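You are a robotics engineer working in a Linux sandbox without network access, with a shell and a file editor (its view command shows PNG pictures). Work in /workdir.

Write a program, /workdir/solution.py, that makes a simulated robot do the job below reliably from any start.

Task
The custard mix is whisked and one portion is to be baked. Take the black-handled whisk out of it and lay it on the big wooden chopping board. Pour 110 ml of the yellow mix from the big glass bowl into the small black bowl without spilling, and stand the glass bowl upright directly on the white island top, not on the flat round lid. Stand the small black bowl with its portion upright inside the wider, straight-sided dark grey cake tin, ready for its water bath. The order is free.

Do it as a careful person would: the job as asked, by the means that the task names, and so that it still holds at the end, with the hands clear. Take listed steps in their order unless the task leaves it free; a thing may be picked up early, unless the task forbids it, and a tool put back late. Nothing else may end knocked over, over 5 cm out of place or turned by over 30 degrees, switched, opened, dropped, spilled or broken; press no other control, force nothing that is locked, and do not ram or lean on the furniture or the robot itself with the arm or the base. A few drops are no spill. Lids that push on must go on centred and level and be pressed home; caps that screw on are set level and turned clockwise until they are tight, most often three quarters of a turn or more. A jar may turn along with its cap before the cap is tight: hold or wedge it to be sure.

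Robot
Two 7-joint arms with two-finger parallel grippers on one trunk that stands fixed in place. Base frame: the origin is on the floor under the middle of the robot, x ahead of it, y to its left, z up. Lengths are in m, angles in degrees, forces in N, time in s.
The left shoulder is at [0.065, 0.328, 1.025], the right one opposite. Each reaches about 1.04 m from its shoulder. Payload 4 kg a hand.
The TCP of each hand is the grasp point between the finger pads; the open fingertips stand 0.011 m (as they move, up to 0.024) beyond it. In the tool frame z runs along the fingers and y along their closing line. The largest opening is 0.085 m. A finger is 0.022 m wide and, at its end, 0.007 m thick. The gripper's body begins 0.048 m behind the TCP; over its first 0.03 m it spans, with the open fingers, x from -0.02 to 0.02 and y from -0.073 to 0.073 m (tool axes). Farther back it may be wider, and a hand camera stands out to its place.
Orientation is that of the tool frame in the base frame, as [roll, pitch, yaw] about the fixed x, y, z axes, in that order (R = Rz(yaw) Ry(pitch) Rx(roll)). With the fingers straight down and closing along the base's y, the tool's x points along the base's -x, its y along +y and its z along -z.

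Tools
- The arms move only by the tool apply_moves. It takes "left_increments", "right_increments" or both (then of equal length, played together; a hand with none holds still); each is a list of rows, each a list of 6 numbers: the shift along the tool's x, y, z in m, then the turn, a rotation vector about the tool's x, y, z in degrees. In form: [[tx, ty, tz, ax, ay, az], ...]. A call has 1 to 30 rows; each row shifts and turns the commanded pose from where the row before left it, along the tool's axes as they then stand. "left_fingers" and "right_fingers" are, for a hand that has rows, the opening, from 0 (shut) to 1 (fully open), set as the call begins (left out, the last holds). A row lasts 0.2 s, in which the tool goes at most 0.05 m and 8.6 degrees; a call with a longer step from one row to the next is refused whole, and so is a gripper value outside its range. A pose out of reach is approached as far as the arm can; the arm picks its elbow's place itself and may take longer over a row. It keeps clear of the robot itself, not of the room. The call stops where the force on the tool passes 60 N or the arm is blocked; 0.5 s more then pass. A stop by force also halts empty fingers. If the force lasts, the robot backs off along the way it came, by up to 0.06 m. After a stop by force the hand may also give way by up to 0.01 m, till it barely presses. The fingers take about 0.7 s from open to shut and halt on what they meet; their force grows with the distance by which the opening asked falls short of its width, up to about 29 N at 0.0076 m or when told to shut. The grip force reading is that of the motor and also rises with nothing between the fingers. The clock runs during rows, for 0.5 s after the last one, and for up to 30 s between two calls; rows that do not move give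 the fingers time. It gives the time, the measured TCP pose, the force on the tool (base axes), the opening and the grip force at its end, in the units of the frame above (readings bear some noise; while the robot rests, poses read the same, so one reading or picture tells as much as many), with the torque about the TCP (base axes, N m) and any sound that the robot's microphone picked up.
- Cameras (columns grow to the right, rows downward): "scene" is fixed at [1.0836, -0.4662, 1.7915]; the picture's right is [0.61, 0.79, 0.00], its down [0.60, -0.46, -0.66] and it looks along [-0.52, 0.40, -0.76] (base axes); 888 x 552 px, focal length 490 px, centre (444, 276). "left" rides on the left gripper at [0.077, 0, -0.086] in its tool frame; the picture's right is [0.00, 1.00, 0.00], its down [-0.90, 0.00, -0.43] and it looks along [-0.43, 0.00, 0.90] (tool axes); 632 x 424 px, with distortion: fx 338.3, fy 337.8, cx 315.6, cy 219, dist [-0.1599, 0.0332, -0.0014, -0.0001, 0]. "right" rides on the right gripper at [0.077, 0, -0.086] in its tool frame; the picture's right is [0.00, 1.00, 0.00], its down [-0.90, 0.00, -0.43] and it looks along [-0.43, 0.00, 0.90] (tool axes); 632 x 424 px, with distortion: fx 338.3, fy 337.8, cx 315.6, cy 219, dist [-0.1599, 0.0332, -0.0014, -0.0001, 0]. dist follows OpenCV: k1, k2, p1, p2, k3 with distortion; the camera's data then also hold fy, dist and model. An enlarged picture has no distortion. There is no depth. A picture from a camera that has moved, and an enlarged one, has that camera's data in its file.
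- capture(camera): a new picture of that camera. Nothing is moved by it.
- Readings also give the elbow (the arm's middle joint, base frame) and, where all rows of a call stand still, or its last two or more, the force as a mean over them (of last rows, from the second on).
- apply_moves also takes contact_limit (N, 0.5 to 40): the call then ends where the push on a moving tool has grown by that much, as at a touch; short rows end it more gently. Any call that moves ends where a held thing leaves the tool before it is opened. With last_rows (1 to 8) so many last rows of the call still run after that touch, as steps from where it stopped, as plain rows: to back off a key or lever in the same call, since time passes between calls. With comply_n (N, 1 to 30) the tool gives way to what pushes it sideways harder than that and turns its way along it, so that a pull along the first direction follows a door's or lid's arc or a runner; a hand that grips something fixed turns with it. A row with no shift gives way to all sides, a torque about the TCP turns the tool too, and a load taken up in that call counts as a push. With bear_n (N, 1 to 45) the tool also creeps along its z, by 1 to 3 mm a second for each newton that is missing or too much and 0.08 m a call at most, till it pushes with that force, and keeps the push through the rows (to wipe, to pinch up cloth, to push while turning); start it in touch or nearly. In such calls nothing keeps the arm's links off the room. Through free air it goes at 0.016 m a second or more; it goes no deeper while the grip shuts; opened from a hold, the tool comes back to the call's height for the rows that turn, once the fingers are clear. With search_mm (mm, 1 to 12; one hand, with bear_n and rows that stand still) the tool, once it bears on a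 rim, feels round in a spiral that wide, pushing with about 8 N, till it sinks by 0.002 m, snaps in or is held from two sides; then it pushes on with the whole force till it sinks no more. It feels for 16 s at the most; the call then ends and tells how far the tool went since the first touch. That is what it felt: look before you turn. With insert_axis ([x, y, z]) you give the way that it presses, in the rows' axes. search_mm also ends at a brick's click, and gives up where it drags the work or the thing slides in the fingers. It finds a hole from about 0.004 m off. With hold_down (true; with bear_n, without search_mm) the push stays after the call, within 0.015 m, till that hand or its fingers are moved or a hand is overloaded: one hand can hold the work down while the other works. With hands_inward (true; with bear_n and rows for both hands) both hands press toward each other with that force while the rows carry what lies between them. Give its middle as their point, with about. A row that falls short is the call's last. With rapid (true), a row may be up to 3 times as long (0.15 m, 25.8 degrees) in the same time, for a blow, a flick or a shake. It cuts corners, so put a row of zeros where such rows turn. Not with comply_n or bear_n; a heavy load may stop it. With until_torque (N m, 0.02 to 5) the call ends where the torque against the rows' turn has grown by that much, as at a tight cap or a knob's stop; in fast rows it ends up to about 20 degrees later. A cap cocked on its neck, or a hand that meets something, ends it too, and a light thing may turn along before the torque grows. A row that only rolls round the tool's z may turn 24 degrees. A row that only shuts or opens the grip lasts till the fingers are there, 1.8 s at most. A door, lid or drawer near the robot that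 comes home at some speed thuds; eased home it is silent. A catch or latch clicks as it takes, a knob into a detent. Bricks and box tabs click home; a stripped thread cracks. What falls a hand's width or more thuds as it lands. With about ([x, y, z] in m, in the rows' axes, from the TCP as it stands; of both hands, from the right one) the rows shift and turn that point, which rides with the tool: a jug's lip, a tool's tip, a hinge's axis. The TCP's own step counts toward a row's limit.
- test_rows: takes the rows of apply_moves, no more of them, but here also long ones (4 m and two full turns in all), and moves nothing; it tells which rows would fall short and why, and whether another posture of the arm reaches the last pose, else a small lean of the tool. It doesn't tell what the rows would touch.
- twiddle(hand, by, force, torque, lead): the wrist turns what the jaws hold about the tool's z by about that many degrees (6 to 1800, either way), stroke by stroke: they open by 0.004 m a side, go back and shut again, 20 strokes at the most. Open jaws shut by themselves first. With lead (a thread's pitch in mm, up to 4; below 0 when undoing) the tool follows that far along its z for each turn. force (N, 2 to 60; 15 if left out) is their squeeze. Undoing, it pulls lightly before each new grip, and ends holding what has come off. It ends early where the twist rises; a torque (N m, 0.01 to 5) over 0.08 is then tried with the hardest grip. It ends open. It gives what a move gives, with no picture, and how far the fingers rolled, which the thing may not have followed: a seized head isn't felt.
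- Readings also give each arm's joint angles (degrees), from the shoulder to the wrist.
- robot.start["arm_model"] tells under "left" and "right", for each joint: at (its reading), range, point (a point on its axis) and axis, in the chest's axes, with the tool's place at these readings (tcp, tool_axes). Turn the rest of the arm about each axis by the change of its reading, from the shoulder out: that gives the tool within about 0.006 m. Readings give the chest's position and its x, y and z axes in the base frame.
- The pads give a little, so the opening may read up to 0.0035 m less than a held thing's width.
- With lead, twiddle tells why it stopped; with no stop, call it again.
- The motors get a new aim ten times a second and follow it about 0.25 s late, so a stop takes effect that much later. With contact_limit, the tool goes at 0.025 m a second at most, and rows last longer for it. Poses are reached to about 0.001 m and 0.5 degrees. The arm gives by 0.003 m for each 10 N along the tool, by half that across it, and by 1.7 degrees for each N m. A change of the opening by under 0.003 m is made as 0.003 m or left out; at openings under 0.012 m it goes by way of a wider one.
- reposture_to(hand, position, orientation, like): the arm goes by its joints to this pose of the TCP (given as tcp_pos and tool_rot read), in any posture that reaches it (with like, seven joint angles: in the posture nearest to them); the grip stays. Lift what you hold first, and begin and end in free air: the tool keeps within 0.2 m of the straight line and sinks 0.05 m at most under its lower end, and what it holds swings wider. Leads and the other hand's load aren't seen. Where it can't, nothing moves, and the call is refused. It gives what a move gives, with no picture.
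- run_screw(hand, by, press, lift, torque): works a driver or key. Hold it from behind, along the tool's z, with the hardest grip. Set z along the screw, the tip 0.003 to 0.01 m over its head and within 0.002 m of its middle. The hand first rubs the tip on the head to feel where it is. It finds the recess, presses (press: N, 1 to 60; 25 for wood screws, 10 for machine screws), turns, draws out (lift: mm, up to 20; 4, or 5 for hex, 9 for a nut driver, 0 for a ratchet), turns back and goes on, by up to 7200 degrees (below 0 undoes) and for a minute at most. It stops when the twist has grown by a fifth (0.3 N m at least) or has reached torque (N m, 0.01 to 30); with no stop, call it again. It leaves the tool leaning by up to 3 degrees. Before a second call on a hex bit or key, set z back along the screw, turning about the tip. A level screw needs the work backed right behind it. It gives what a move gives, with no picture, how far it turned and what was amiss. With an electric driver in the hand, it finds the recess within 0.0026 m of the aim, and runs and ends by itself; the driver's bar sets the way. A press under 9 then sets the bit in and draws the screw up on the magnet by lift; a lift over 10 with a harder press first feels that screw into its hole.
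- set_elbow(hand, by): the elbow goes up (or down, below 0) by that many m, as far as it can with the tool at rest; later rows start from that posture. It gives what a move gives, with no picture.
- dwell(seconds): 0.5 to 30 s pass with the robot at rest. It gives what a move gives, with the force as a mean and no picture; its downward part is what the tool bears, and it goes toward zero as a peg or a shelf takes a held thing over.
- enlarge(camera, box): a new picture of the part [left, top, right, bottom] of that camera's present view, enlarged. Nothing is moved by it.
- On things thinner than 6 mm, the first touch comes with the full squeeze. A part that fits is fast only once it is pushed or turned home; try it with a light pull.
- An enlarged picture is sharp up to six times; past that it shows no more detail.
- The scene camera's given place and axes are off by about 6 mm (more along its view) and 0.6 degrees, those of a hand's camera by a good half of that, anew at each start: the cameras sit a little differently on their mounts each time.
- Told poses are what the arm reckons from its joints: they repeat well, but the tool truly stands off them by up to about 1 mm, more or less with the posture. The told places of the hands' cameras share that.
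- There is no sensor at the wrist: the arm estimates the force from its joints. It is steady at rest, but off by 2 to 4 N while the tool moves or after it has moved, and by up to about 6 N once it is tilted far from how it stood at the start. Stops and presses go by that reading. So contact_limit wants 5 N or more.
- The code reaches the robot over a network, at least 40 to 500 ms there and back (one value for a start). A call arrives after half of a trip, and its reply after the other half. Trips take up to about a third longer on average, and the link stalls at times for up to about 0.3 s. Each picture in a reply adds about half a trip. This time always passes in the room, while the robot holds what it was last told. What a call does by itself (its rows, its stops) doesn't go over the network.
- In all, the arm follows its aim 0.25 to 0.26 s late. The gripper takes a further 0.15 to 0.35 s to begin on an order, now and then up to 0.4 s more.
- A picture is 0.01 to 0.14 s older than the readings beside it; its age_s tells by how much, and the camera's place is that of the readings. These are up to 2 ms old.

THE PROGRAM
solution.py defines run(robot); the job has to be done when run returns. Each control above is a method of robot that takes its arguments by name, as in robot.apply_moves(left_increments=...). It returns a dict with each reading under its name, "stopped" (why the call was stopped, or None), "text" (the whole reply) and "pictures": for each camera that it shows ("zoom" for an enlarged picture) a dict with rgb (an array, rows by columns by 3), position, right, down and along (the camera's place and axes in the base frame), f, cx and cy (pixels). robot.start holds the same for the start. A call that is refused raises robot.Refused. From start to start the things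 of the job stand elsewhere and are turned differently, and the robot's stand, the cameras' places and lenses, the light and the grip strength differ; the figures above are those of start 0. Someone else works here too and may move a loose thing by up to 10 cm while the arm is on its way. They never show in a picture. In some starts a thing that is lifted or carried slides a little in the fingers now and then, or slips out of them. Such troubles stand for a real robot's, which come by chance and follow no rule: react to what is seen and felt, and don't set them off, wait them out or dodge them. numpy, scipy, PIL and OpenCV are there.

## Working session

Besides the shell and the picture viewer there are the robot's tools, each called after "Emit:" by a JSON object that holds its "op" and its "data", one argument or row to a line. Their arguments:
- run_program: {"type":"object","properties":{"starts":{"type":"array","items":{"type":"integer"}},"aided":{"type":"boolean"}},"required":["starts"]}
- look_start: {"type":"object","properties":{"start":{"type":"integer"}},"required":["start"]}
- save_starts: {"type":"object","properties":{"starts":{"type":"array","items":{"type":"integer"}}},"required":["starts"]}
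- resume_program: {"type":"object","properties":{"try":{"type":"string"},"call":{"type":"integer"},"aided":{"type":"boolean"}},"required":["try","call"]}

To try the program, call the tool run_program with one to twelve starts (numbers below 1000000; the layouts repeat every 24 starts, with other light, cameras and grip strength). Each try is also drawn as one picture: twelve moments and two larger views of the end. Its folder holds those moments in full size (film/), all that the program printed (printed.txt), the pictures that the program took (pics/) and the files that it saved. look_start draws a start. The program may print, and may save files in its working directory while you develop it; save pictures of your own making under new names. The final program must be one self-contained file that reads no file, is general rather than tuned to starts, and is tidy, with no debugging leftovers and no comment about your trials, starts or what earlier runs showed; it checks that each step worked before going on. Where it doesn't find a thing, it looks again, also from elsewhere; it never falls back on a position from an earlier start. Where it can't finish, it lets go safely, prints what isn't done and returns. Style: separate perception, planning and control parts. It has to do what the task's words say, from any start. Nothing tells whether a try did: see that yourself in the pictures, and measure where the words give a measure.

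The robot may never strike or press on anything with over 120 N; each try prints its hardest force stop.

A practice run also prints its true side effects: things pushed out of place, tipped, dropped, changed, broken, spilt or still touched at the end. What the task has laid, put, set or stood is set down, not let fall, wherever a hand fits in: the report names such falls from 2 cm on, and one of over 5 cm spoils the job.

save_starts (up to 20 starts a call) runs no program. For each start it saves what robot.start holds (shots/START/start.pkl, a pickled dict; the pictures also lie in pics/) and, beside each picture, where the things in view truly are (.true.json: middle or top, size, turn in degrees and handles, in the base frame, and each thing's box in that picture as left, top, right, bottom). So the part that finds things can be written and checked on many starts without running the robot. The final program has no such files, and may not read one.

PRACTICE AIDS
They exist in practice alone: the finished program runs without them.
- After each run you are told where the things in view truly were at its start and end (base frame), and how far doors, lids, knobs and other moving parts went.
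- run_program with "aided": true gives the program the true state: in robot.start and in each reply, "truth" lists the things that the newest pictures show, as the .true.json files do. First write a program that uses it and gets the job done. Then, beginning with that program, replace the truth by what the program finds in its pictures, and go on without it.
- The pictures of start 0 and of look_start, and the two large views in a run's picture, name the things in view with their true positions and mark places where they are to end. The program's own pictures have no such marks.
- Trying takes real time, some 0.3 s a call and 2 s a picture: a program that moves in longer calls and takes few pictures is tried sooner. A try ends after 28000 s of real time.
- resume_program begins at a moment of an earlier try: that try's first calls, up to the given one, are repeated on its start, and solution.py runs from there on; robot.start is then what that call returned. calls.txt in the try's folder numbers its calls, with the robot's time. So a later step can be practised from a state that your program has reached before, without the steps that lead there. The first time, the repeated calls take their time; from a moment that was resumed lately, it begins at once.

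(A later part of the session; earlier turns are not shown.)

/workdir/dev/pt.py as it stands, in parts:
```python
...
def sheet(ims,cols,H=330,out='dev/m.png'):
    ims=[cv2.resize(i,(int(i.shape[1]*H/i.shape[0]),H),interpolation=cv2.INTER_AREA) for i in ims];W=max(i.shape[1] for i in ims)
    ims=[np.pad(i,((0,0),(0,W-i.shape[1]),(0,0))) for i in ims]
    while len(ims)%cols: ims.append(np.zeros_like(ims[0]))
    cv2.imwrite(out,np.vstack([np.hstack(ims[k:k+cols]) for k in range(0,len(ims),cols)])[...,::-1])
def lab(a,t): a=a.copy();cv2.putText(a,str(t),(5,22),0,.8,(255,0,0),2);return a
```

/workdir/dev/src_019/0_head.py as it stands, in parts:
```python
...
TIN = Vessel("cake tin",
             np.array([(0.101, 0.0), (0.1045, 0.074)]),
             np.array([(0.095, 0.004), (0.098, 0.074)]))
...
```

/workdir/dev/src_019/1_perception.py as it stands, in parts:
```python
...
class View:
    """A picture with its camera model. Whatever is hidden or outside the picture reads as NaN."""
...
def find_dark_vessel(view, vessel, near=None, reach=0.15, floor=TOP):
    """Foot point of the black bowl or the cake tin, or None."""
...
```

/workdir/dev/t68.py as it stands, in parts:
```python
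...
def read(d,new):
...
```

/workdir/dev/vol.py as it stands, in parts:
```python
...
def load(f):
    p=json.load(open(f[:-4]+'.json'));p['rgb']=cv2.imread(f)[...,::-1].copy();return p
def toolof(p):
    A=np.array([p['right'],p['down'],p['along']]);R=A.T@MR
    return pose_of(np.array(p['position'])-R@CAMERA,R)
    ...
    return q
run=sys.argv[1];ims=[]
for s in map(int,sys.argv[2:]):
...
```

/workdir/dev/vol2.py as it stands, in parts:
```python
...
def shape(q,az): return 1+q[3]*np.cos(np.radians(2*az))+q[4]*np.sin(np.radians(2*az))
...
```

View /workdir/dev/m0.png

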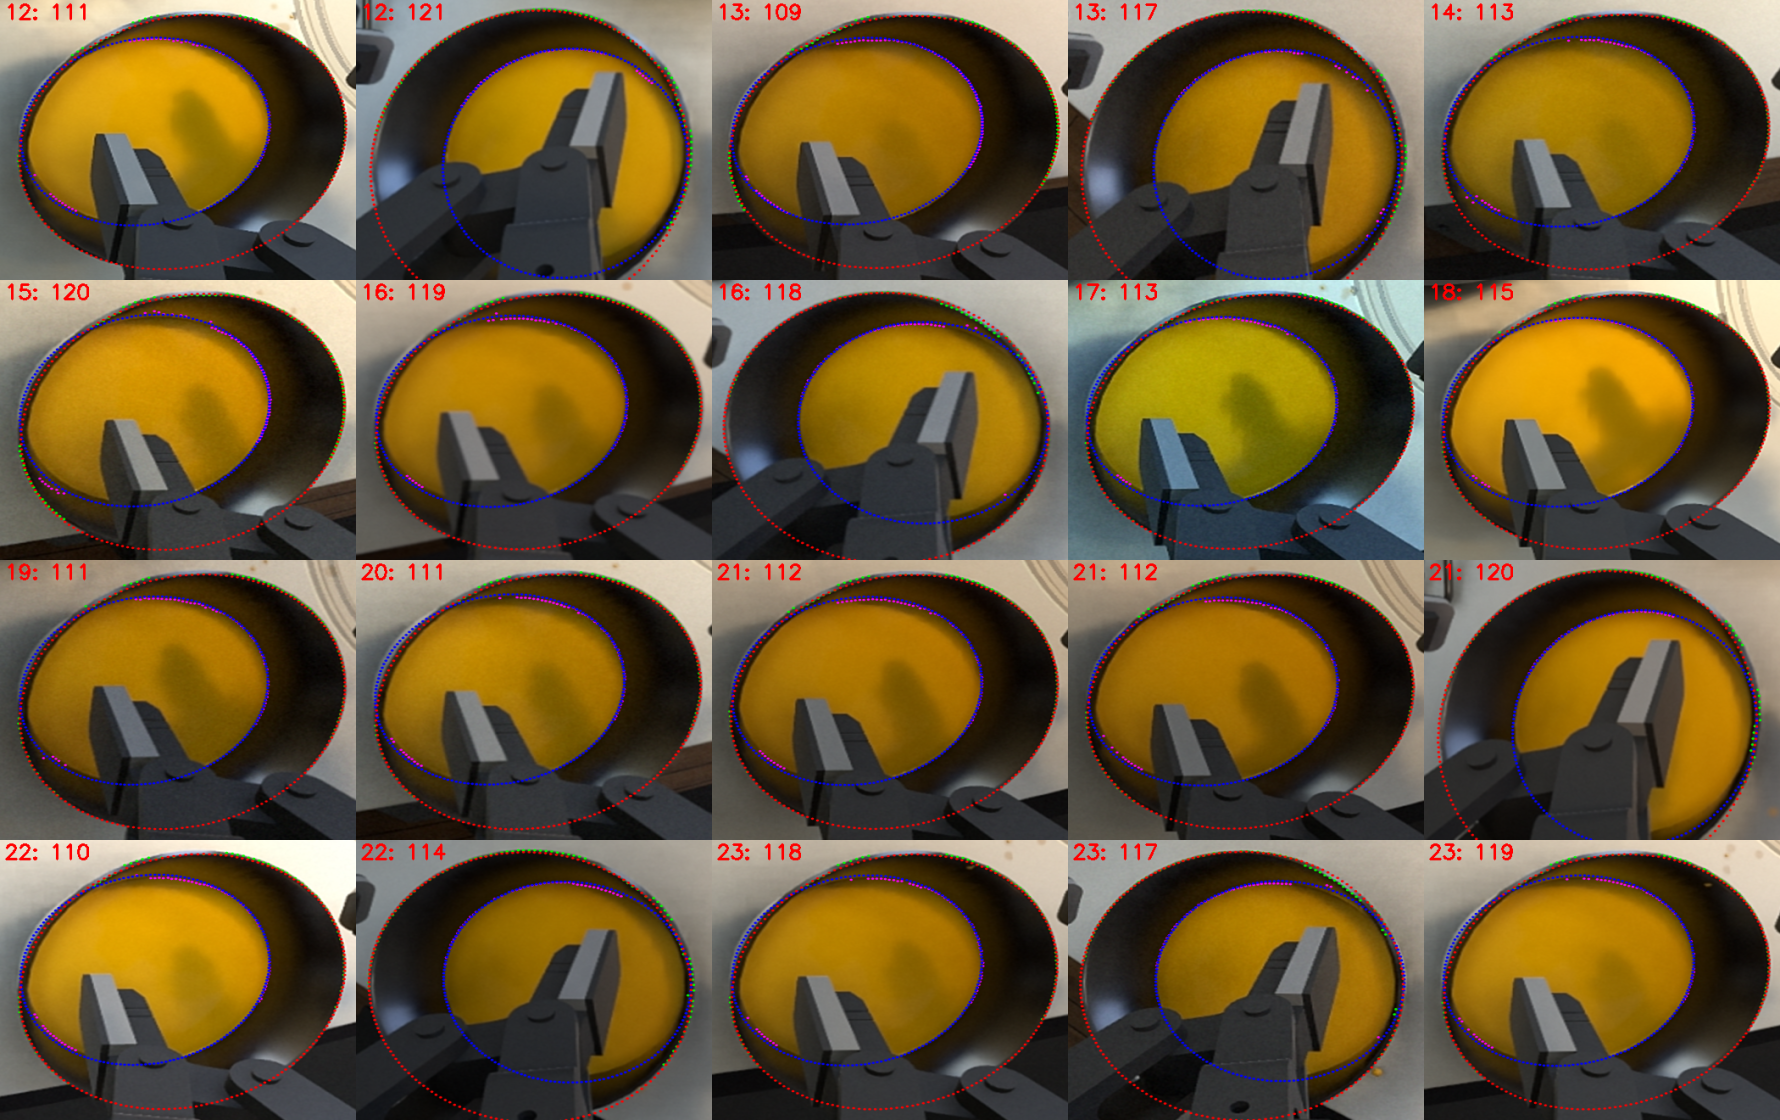

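View /workdir/dev/m1.png

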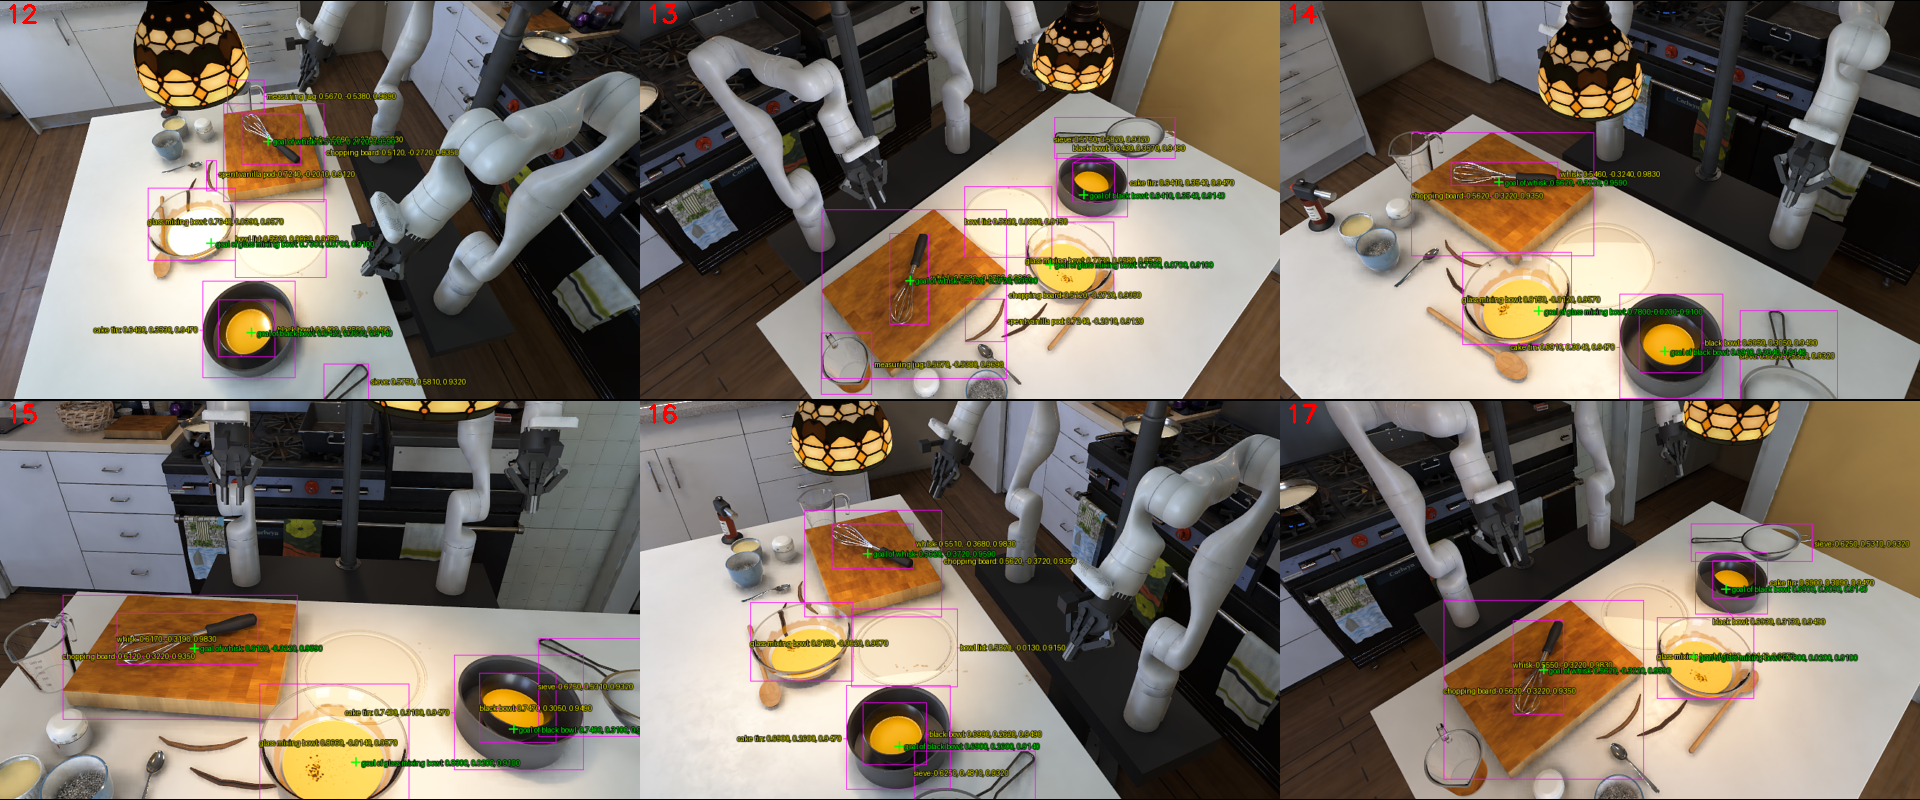

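View /workdir/dev/m2.png

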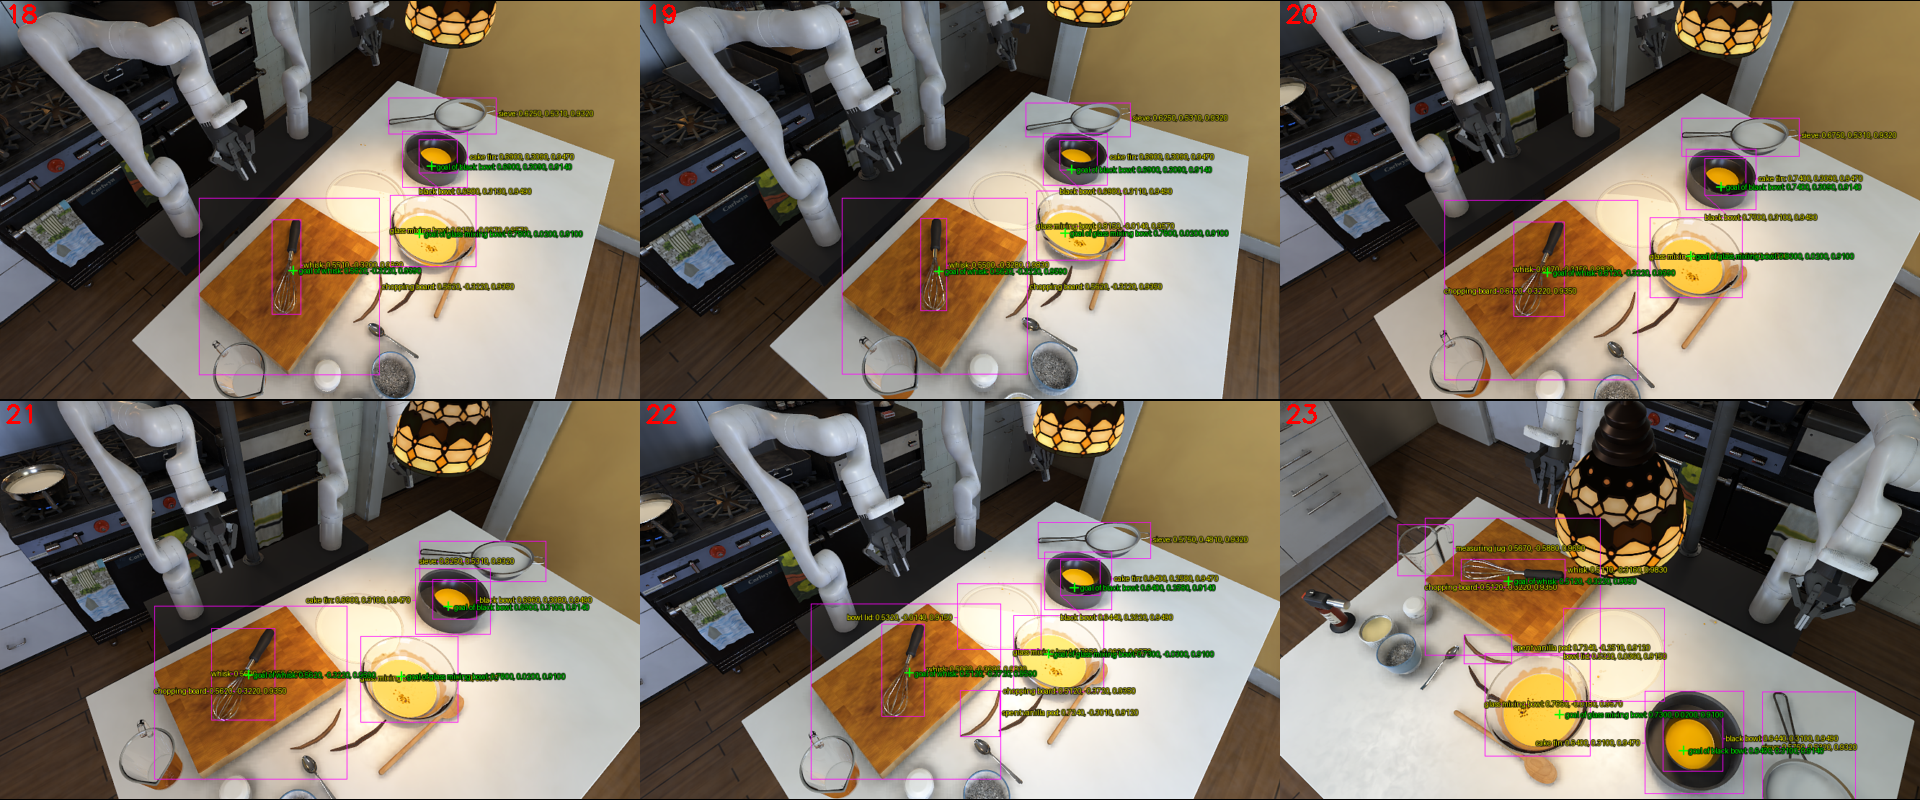

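View /workdir/runs/020_start23/film.png

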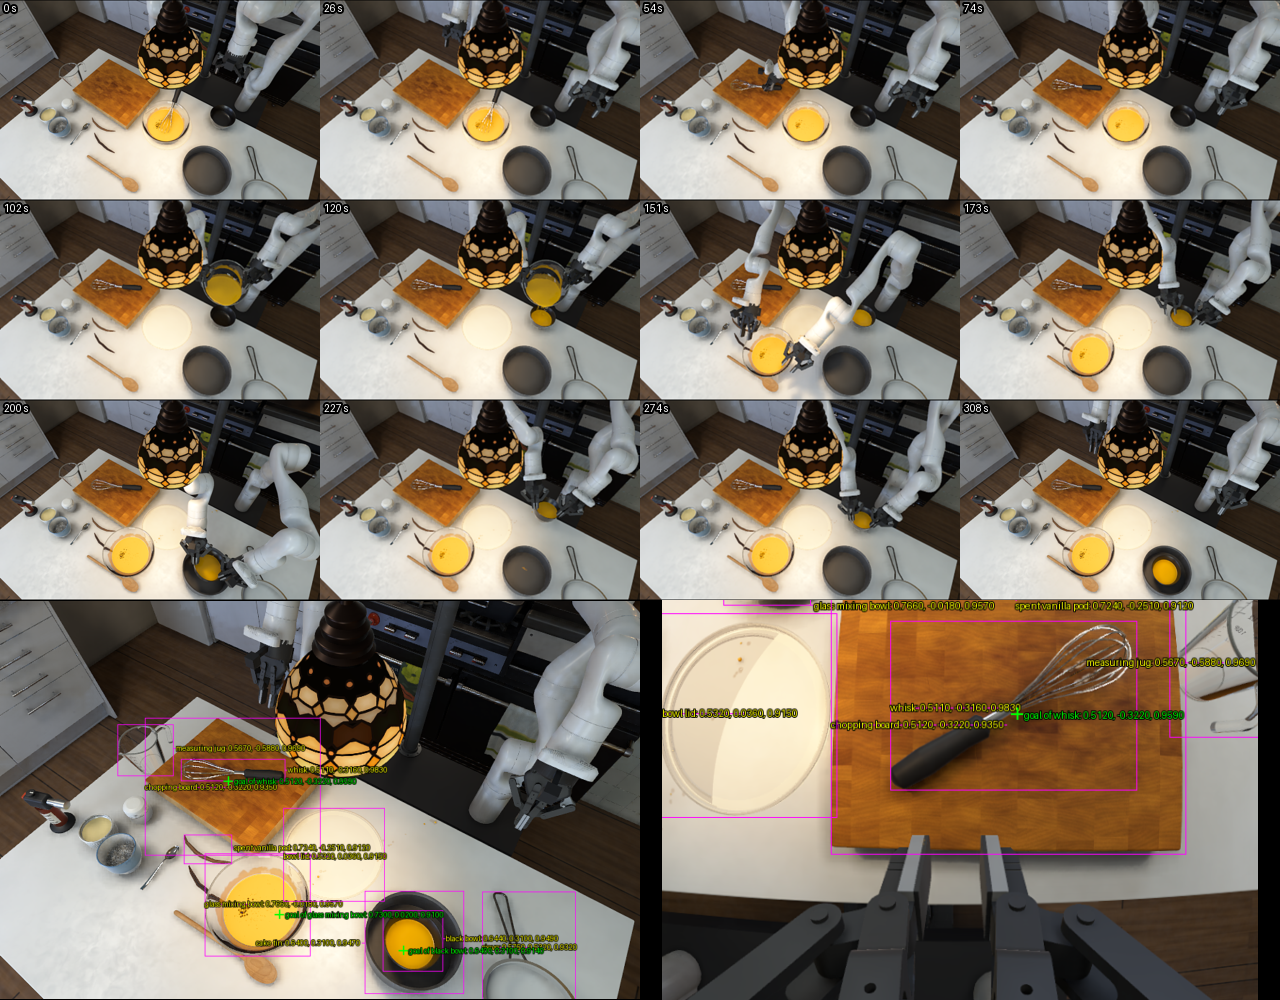

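```bash
cd /workdir && for s in 23 21; do echo "== $s"; awk '{printf "%s:%s:%s ", $1,$2,substr($4,1,3)}' runs/020_start$s/calls.txt | tr ' ' '\n' | tail -n $([ $s = 23 ] && echo 72 || echo 50) | tr '\n' ' ' | fold -w 200; echo; ls runs/020_start$s/pics/*.png | xargs -n1 basename | tail -22 | tr '\n' ' '; echo; done; python3 - <<'EOF'
src=open('/workdir/dev/vol.py').read();exec(src[:src.index('run=sys.argv')])
for k,(s,n0) in enumerate(((23,140),(21,137))):
    F=[f for f in sorted(glob.glob(f'runs/020_start{s}/pics/*.png')) if int(os.path.basename(f)[:3])>=n0];ims=[]
    for f in F:
        p=load(f);ims.append(lab(p['rgb'],os.path.basename(f)[:-4]))
        if 'scene' in f: print(s,os.path.basename(f),'tin',find_dark_vessel(View(p),TIN,np.array([.66,.31]))) 
        else: print(s,os.path.basename(f),(toolof(p)[:3,3]*1e3).round())
    sheet(ims,4,H=290,out=f'dev/m{k+1}.png')
EOF
```

```text
== 23
119:158.5:cap 120:160.9:app 121:163.2:app 122:163.3:cap 123:163.5:cap 124:166.8:app 125:166.8:cap 126:170.8:app 127:170.9:cap 128:171.0:cap 129:172.6:app 130:175.2:app 131:177.4:app 132:181.6:app 133:
187.8:app 134:187.8:cap 135:189.2:app 136:193.3:app 137:194.9:app 138:198.7:app 139:199.9:app 140:199.9:cap 141:201.3:app 142:205.3:app 143:206.7:app 144:210.2:app 145:211.1:app 146:211.2:cap 147:212.
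5:app 148:216.4:app 149:217.9:app 150:221.3:app 151:227.5:app 152:228.6:app 153:232.8:app 154:234.0:app 155:237.8:app 156:238.8:app 157:240.0:app 158:243.9:app 159:245.6:app 160:247.6:app 161:249.3:ap
p 162:252.9:app 163:255.7:app 164:255.7:cap 165:258.2:app 166:258.2:cap 167:259.8:app 168:259.8:cap 169:260.0:cap 170:263.1:app 171:263.3:cap 172:267.3:app 173:267.3:cap 174:267.5:cap 175:269.1:app 17
6:271.7:app 177:273.9:app 178:278.1:app 179:284.1:app 180:284.1:cap 181:285.4:app 182:290.5:app 183:292.9:app 184:294.7:app 185:296.3:app 186:301.3:rep 187:303.5:app 188:303.6:cap 189:305.7:app 190:30
7.7:rep 
124_left.png 125_right.png 128_left.png 129_right.png 139_right.png 143_left.png 144_scene.png 146_left.png 148_left.png 149_right.png 157_scene.png 164_scene.png 171_scene.png 192_left.png 194_left.png 196_left.png 197_scene.png 199_left.png 201_left.png 202_right.png 209_scene.png 218_left.png 
== 21
117:154.7:app 118:157.2:app 119:157.3:cap 120:157.5:cap 121:159.7:app 122:159.8:cap 123:164.8:app 124:164.8:cap 125:164.9:cap 126:165.8:app 127:168.3:app 128:170.5:app 129:173.7:app 130:176.6:app 131:
177.9:app 132:179.2:app 133:180.4:app 134:182.6:app 135:184.4:app 136:188.1:app 137:190.1:app 138:190.1:cap 139:191.3:app 140:191.4:cap 141:194.1:app 142:194.1:cap 143:195.8:app 144:195.8:cap 145:196.
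0:cap 146:198.1:app 147:198.2:cap 148:202.3:app 149:202.3:cap 150:202.4:cap 151:203.3:app 152:205.8:app 153:208.0:app 154:212.2:app 155:217.1:app 156:217.2:cap 157:218.5:app 158:223.2:app 159:225.2:ap
p 160:226.9:app 161:228.3:app 162:233.2:rep 163:235.5:app 164:235.5:cap 165:237.4:app 166:239.8:rep 
119_right.png 120_scene.png 121_left.png 122_right.png 125_left.png 126_right.png 135_right.png 139_left.png 140_scene.png 142_left.png 144_left.png 145_right.png 161_left.png 163_left.png 165_left.png 167_left.png 168_scene.png 170_left.png 172_left.png 173_right.png 180_scene.png 189_left.png 
23 143_left.png [ 529.  308. 1149.]
23 144_scene.png tin [0.6 0.3 0.9]
23 146_left.png [ 241.  276. 1149.]
23 148_left.png [ 358.  334. 1028.]
23 149_right.png [ 391.  197. 1026.]
23 157_scene.png tin [0.6 0.3 0.9]
23 164_scene.png tin [0.6 0.3 0.9]
23 171_scene.png tin [0.6 0.3 0.9]
23 192_left.png [ 242.  276. 1149.]
23 194_left.png [ 388.  304. 1150.]
23 196_left.png [ 528.  313. 1150.]
23 197_scene.png tin [0.6 0.3 0.9]
23 199_left.png [ 242.  277. 1148.]
23 201_left.png [ 368.  337. 1027.]
23 202_right.png [ 397.  202. 1028.]
23 209_scene.png tin None
23 218_left.png [ 528.  311. 1150.]
21 139_left.png [ 582.  315. 1150.]
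21 140_scene.png tin [0.7 0.3 0.9]
21 142_left.png [ 337.  283. 1150.]
21 144_left.png [ 456.  346. 1026.]
21 145_right.png [ 486.  211. 1028.]
21 161_left.png [ 340.  282. 1150.]
21 163_left.png [ 389.  305. 1149.]
21 165_left.png [ 568.  339. 1151.]
21 167_left.png [ 578.  314. 1148.]
21 168_scene.png tin [0.7 0.3 0.9]
21 170_left.png [ 339.  283. 1150.]
21 172_left.png [ 468.  339. 1026.]
21 173_right.png [ 497.  203. 1028.]
21 180_scene.png tin [0.7 0.3 0.9]
21 189_left.png [ 578.  312. 1150.]
```

View /workdir/dev/m1.png

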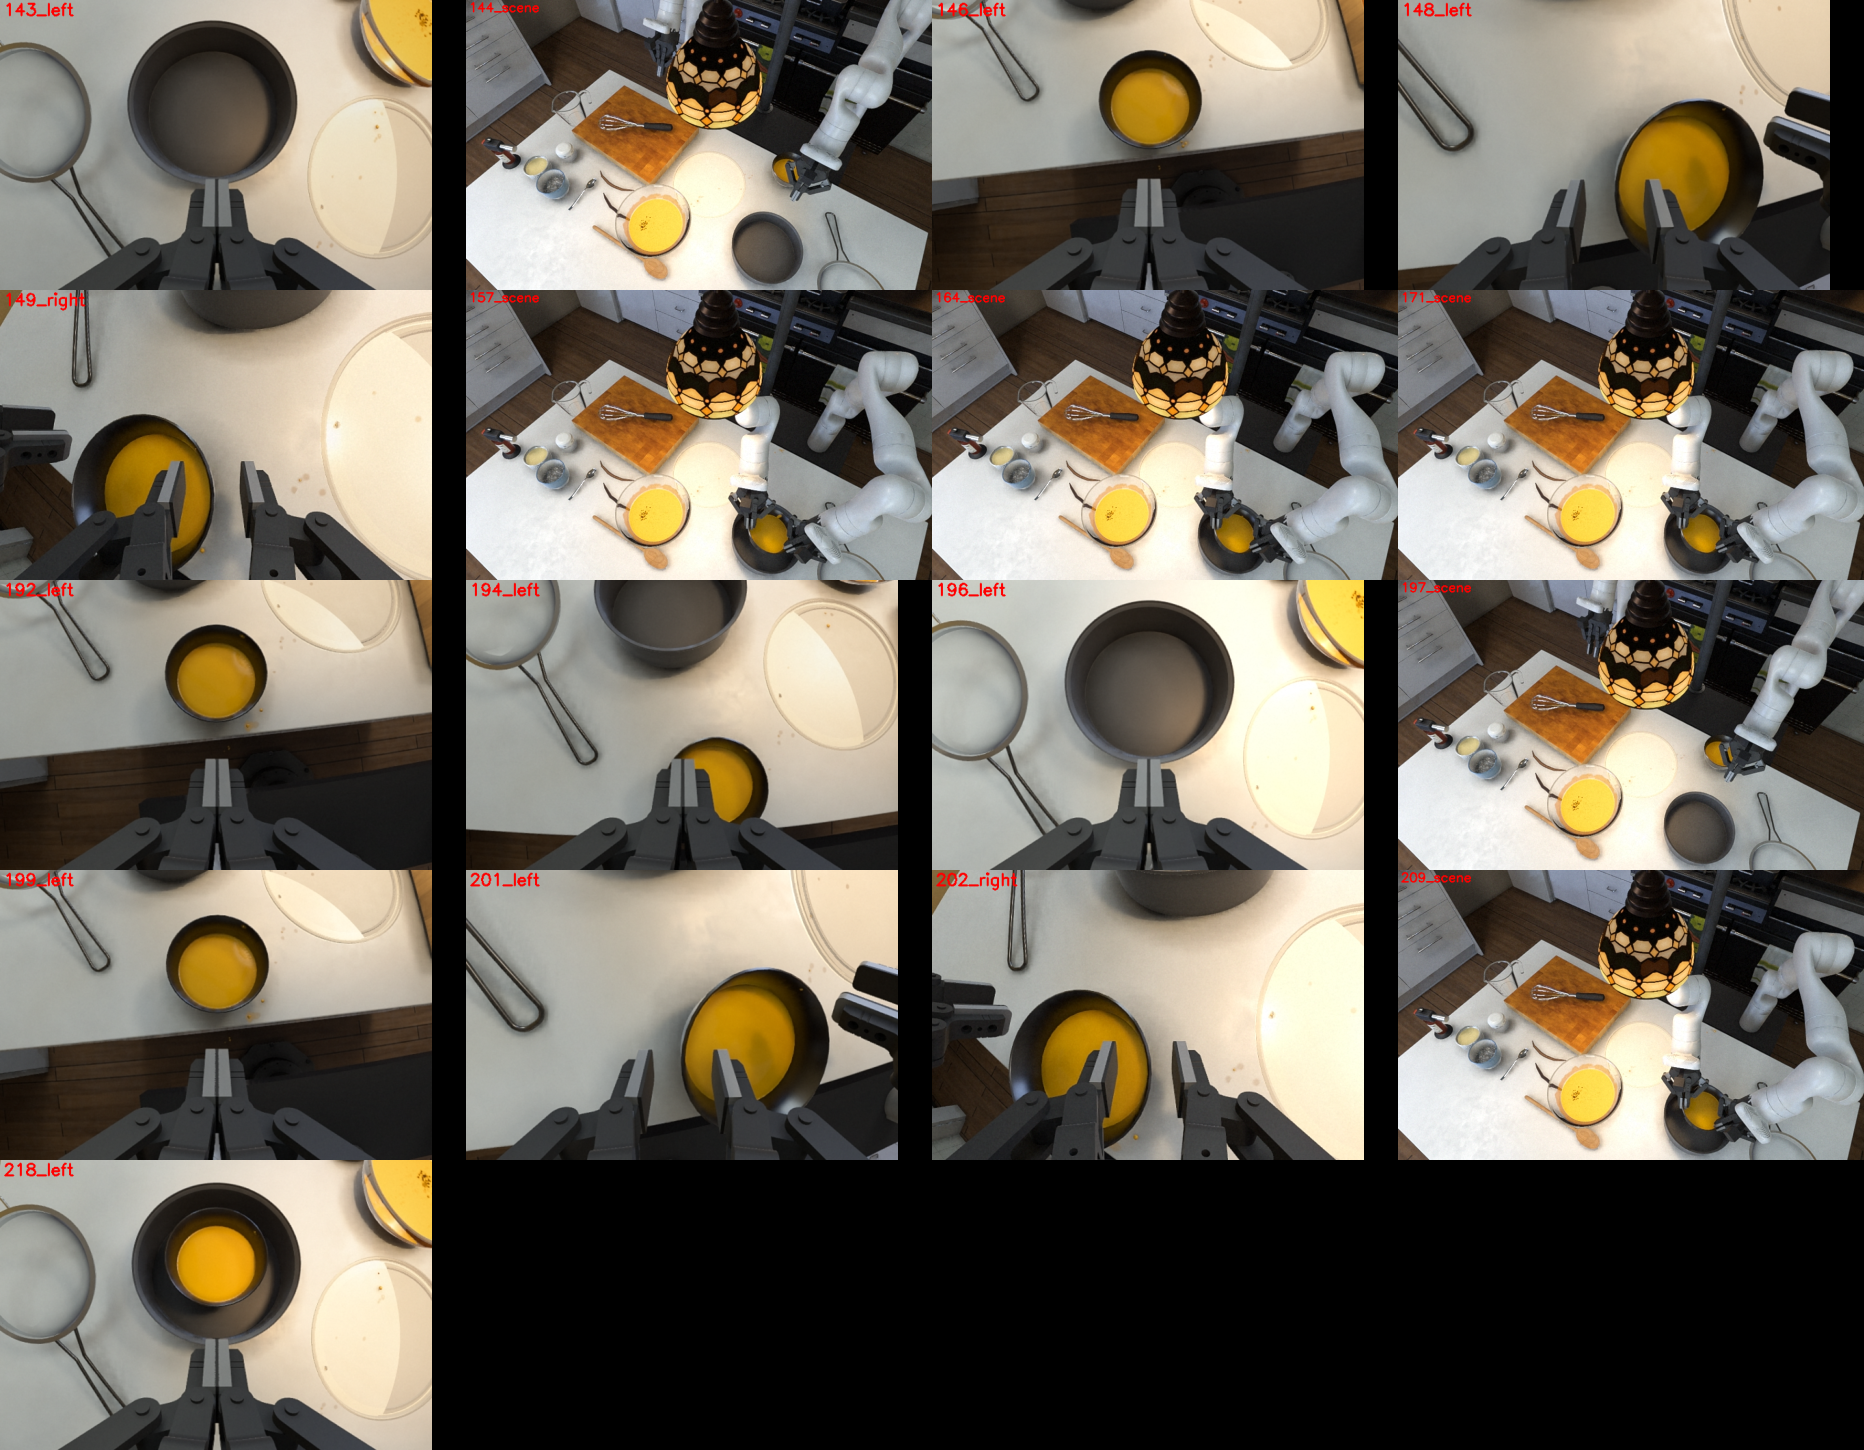

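View /workdir/dev/m2.png

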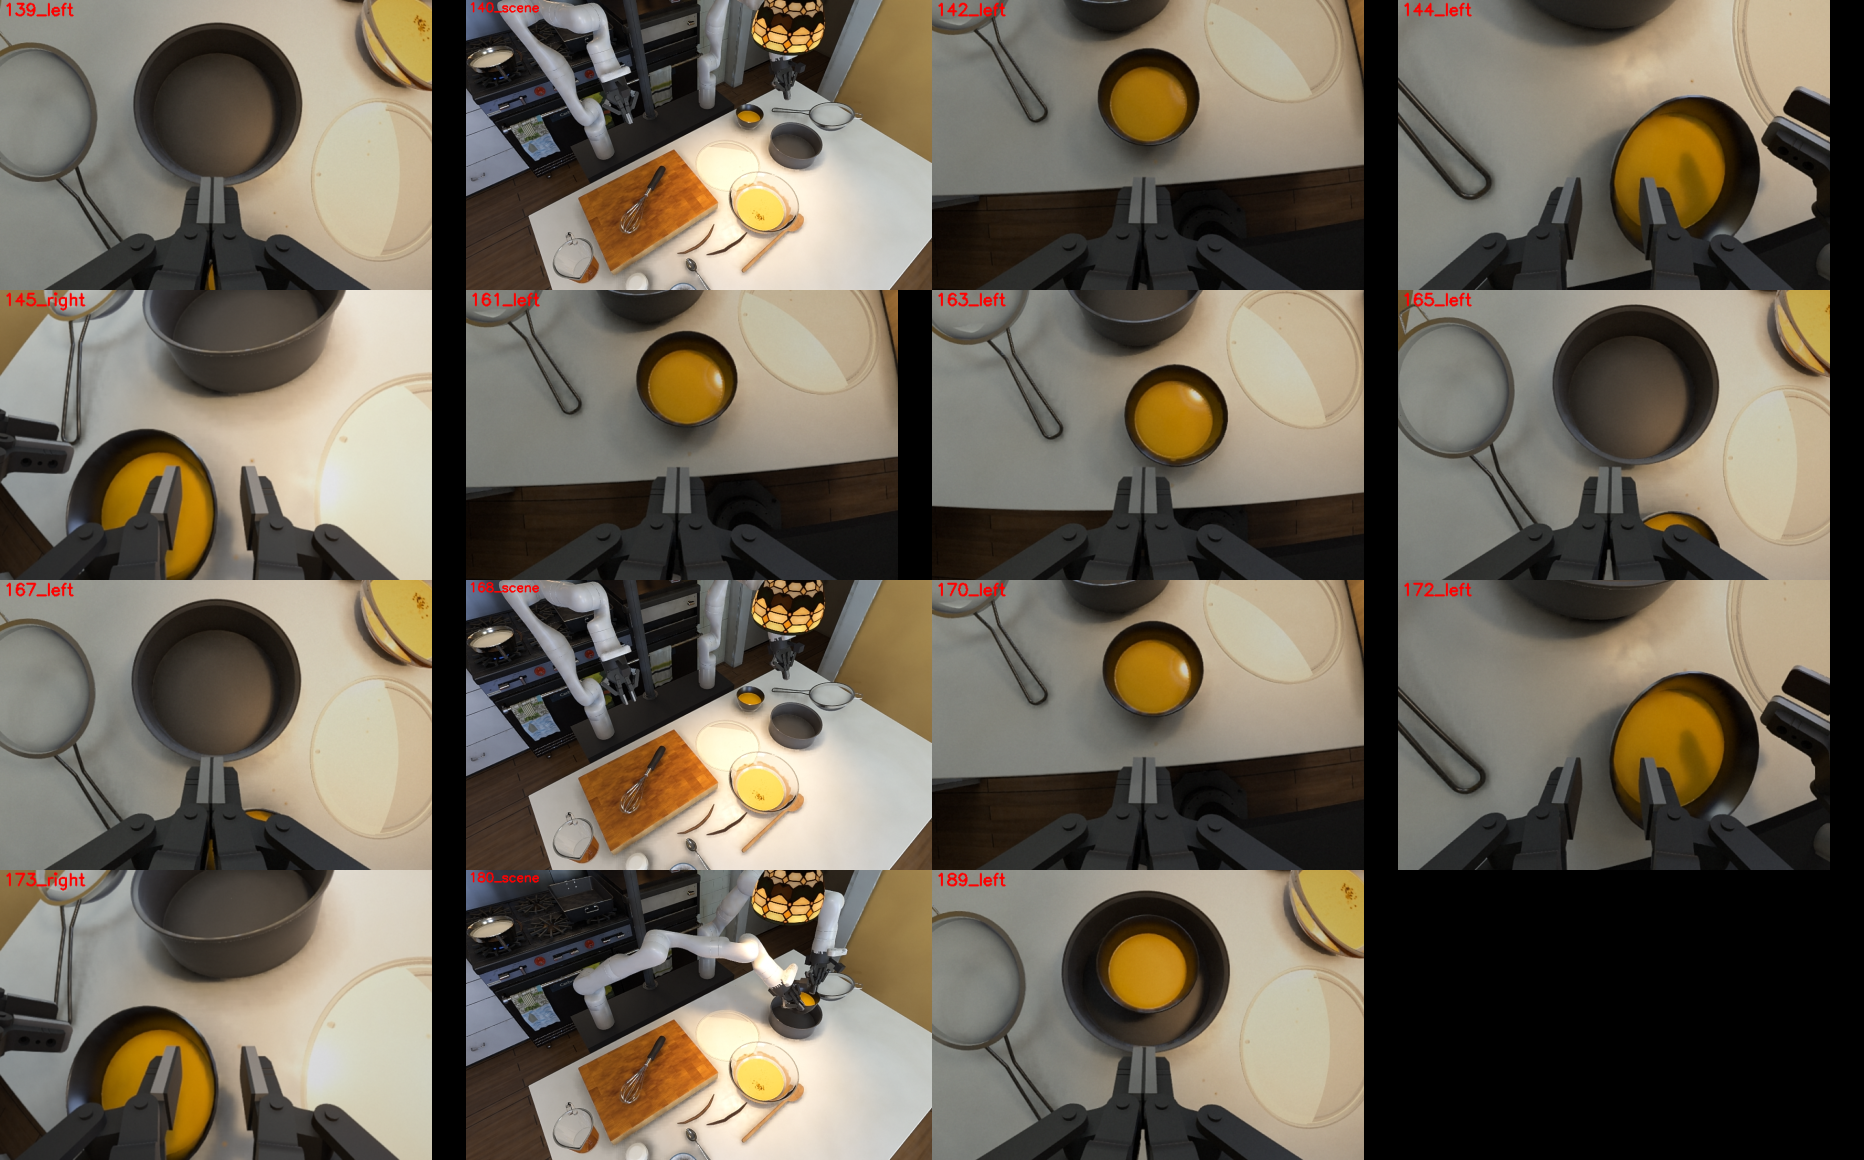

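```bash
cd /workdir && ls runs/020_start23/film runs/020_start21/film | tr '\n' ' '; python3 - <<'EOF'
src=open('/workdir/dev/vol.py').read();exec(src[:src.index('run=sys.argv')])
def crop(f,box,k=4):
    a=cv2.imread(f)[...,::-1];h,w=a.shape[:2];x0,y0,x1,y1=(np.array(box)*[w,h,w,h]).astype(int)
    return lab(cv2.resize(a[y0:y1,x0:x1],None,fx=k,fy=k,interpolation=cv2.INTER_CUBIC),f[9:])
R='runs/020_start23/'
ims=[crop(R+'pics/157_scene.png',(.5,.6,.85,1)),crop(R+'pics/171_scene.png',(.5,.6,.85,1)),crop(R+'pics/209_scene.png',(.5,.6,.85,1))]
ims+=[crop(f,(.55,.35,.9,.75)) for f in sorted(glob.glob(R+'film/*')) if any(t in f for t in('227s','274s'))]
ims+=[crop(f,(.5,.2,.85,.6)) for f in sorted(glob.glob('runs/020_start21/film/*'))[8:9]]
sheet(ims,3,H=440)
EOF
```

```text
runs/020_start21/film: 00_0s.png 01_31s.png 02_45s.png 03_64s.png 04_80s.png 05_103s.png 06_116s.png 07_136s.png 08_157s.png 09_188s.png 10_208s.png 11_240s.png  runs/020_start23/film: 00_0s.png 01_26s.png 02_54s.png 03_74s.png 04_102s.png 05_120s.png 06_151s.png 07_173s.png 08_200s.png 09_227s.png 10_274s.png 11_308s.png 
```

View /workdir/dev/m.png

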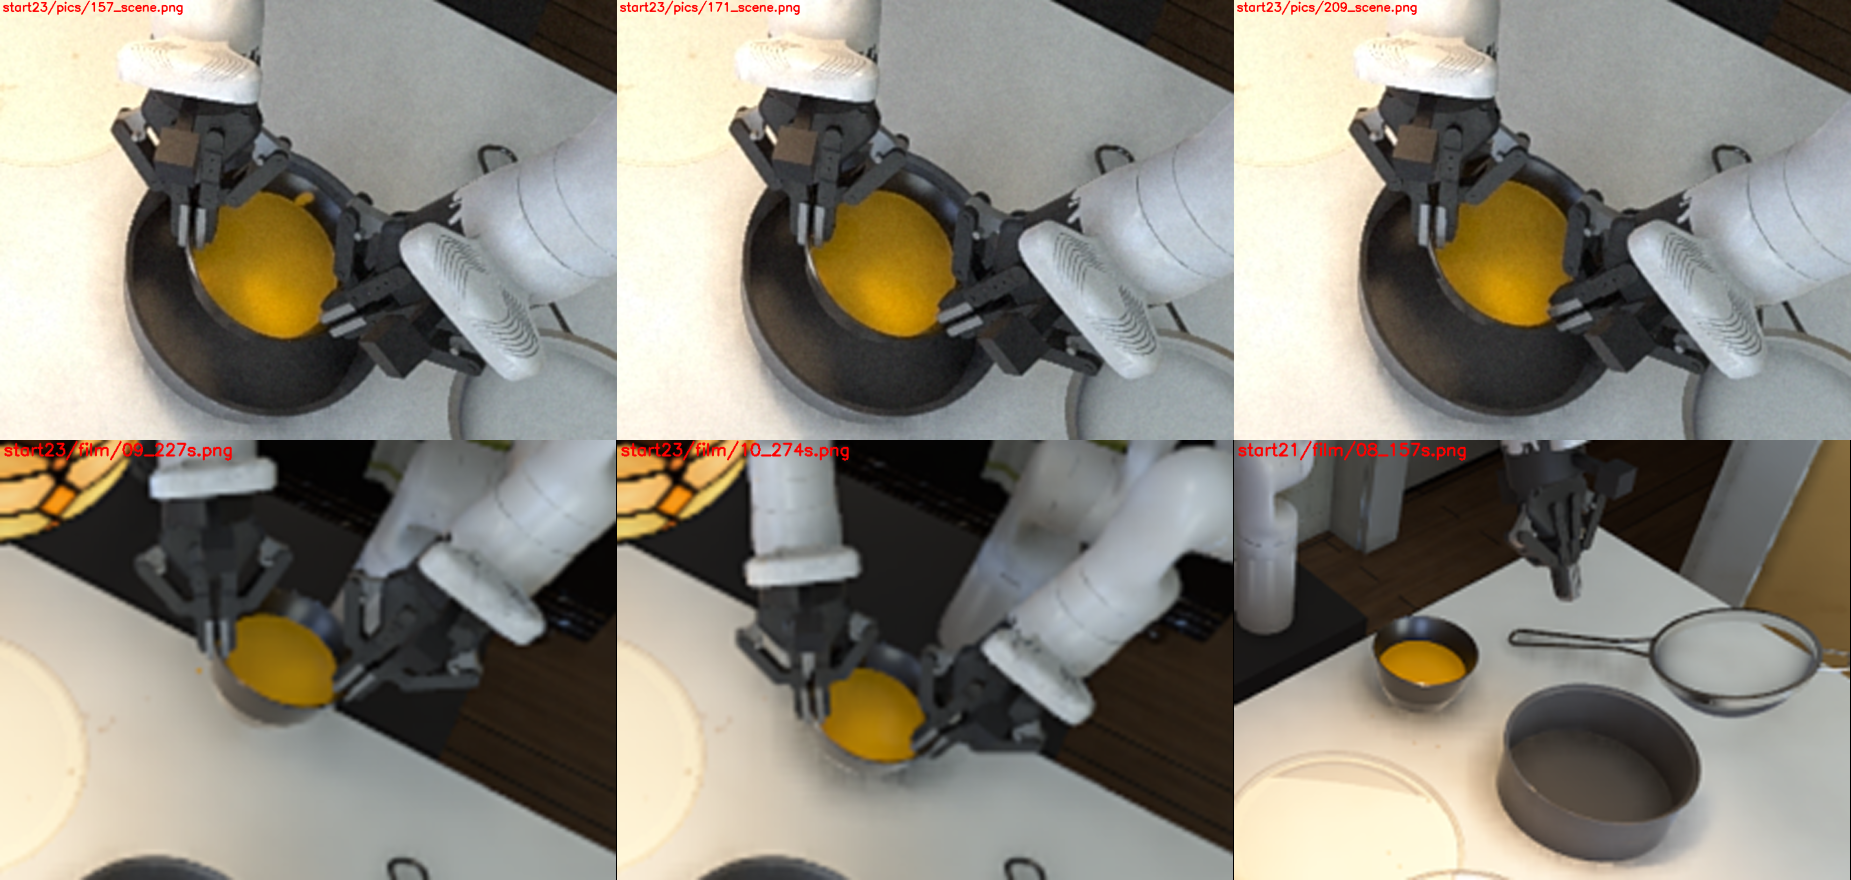

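```bash
cd /workdir && python3 - <<'EOF'
import glob,re,os
for run,S in (('019',range(72,84)),('020',range(12,24))):
    for s in S:
        L=[l.split() for l in open(f'runs/{run}_start{s}/calls.txt')]
        seq=''.join({'apply_moves':'m','capture':'C','enlarge':'z','dwell':'D','reposture_to':'r'}[l[3]] for l in L)
        seq=seq.replace('r','')
        a=seq.index('z');b=seq.rindex('z')
        print(s,seq[:a].ljust(76),'dwells',seq.count('D'),seq[b+1:])
EOF
python3 - <<'EOF'
src=open('/workdir/dev/vol.py').read();exec(src[:src.index('run=sys.argv')])
F=[f for f in sorted(glob.glob('runs/020_start17/pics/*.png')) if 0<int(os.path.basename(f)[:3])<=66]
sheet([lab(load(f)['rgb'],os.path.basename(f)[:-4]) for f in F],5,H=240)
EOF
cmp solution.py runs/020_start12/solution.py && echo same as tried; cat src/0_head.py src/1_perception.py src/2_planning.py src/3_control.py | cmp - solution.py && echo final build
```

```text
72 mmmCmCmCmCmmmmCmmmmmCmCmmCmCmmCmCCmmmmCCmCCmCCm                              dwells 1 mmCCCCCmmCCmmmmmmCmmCCmCmCCmmmmmCmmmmmmCm
73 mmmCmCmCmCmmmmCmmmmmCmCmmCmCmmCmCCmmmmCCmCCmCCm                              dwells 1 mmCCCCCmmCCmmmmmmCmmCCmCmCCmmmmmCmmmmmmCm
74 mmmCmCmCmCmmmmCmmmmmCmCmmCmCmmCmCCmmmmCCmCCmCCm                              dwells 1 mmCCCCCmmCCmmmmmmmCmmCCmCmCCmmmmmCmmmmmmCm
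75 mmmCmCmCmCmmmmCmmmmmCmCmmCmCmmCmCCmmmmCCmCCmCCm                              dwells 1 mmCCCCCmmCCmmmmmmCmmCCmCmCCmmmmmCmmmmmmCm
76 mmmCmCmCmCmmmmCmmmmmCmCmmCmCmmCmCCmmmmCCmCCmCCm                              dwells 1 mmCCCCCmmCCmmmmmmCmmCCmCmCCmmmmmCmmmmmmCm
77 mmmCmCmCmCmmmmCmmmmmCmCmmCmCmmCmCCmmmmCCmCCmCCm                              dwells 1 mmCCCCCmmCCmmmmmmCmmCCmCmCCmmmmmCmmmmmmCm
78 mmmCmCmCmCmmmmCmmmmmCmCmmCmCmmCmCCmmmmCCmCCmCCm                              dwells 1 mmCCCCCmmCCmmmmmmCmmCCmCmCCmmmmmCmmmmmmCm
79 mmmCmCmCmCmmmmCmmmmmCmCmmCmCmmCmCCmmmmCCmCCmCCm                              dwells 1 mmCCCCCmmCCmmmmmmCmmCCmCmCCmmmmmCmmmmmmCm
80 mmmCmCmCmCmmmmCmmmmmCmCmmCmCmmCmCCmmmmCCmmmmmmmCmCCmmmmCCmmmmmmmCmCCmmmmCCmCCmCCm dwells 1 mmCCCCCmmCCmmmmmmCmmCCmCmCCmmmmmCmmmmmmCm
81 mmmCmCmCmCmmmmCmmmmmCmCmmCmCmmCmCCmmmmCCmCCmCCm                              dwells 1 mmCCCCCmmCCmmmmmmCmmCCmCmCCmmmmmCmmmmmmCm
82 mmmCmCmCmCmmmmCmmmmmCmCmmCmCmmCmCCmmmmCCmCCmCCm                              dwells 1 mmCCCCCmmCCmmmmmmCmmCCmCmCCmmmmmCmmmmmmCm
83 mmmCmCmCmCmmmmCmmmmmCmCmmCmCmmCmCCmmmmCCmCCmCCm                              dwells 1 mmCCCCCmmCCmmmmmmCmmCCmCmCCmmmmmCmmmmmmCm
12 mmmCmCmCmCmmmmCmmmmmCmCmmCmCmmCmCCmmmmCCmCCmCCm                              dwells 1 mmCCCCCmmCCmmmmmmCmmCCmCmCCmmmmmCmmmmmmCm
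13 mmmCmCmCmCmmmmCmmmmmCmCmmCmCmmCmCCmmmmCCmCCmCCm                              dwells 2 mmCCCCCmmCCmmmmmmCmmCCmCmCCmmmmmCmmmmmmCm
14 mmmCmCmCmCmmmmCmmmmmCmCmmCmCmmCmCCmmmmCCmCCmCCm                              dwells 1 mmCCCCCmmCCmmmmmmCmmCCmCmCCmmmmmCmmmmmmCm
15 mmmCmCmCmCmmmmCmmmmmCmCmmCmCmmCmCCmmmmCCmCCmCCm                              dwells 1 mmCCCCCmmCCmmmmmmCmmCCmCmCCmmmmmCmmmmmmCm
16 mmmCmCmCmCmmmmCmmmmmCmCmmCmCmmCmCCmmmmCCmCCmCCm                              dwells 2 mmCCCCCmmCCmmmmmmCmmCCmCmCCmmmmmCmmmmmmCm
17 mmmCmCmCmCmmmmCmCmCmmmmCmmmmmCmCmmCmCmmCmCCmmmmCCmCCmCCm                     dwells 1 mmCCCCCmmCCmmmmmmCmmCCmCmCCmmmmmCmmmmmmCm
18 mmmCmCmCmCmmmmCmmmmmCmCmmCmCmmCmCCmmmmCCmCCmCCm                              dwells 1 mmCCCCCmmCCmmmmmmCmmCCmCmCCmmmmmCmmmmmmCm
19 mmmCmCmCmCmmmmCmmmmmCmCmmCmCmmCmCCmmmmCCmCCmCCm                              dwells 1 mmCCCCCmmCCmmmmmmCmmCCmCmCCmmmmmCmmmmmmCm
20 mmmCmCmCmCmmmmCmmmmmCmCmmCmCmmCmCCmmmmCCmCCmCCm                              dwells 1 mmCCCCCmmCCmmmmmmCmmCCmCmCCmmmmmCmmmmmmCm
21 mmmCmCmCmCmmmmCmmmmmCmCmmCmCmmCmCCmmmmCCmCCmCCm                              dwells 1 mmCCCCCmmCCmmmmmmCmmCCmCmCCmmmmmmmmmmmmCmCmCmCCmCmCCmmmmmCmmmmmmCm
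22 mmmCmCmCmCmmmmCmmmmmCmCmmCmCmmCmCCmmmmCCmCCmCCm                              dwells 1 mmCCCCCmmCCmmmmmmCmmCCmCmCCmmmmmCmmmmmmCm
23 mmmCmCmCmCmmmmCmmmmmCmCmmCmCmmCmCCmmmmCCmCCmCCm                              dwells 1 mmCCCCCmmCCmmmmmmCmmCCmCmCCmmmmmCmmmmmCmmmmmCmmmmmmmmmmmmmmmmmCmCmCCmCmCCmmmmmCmmmmmmCm
same as tried
final build
```

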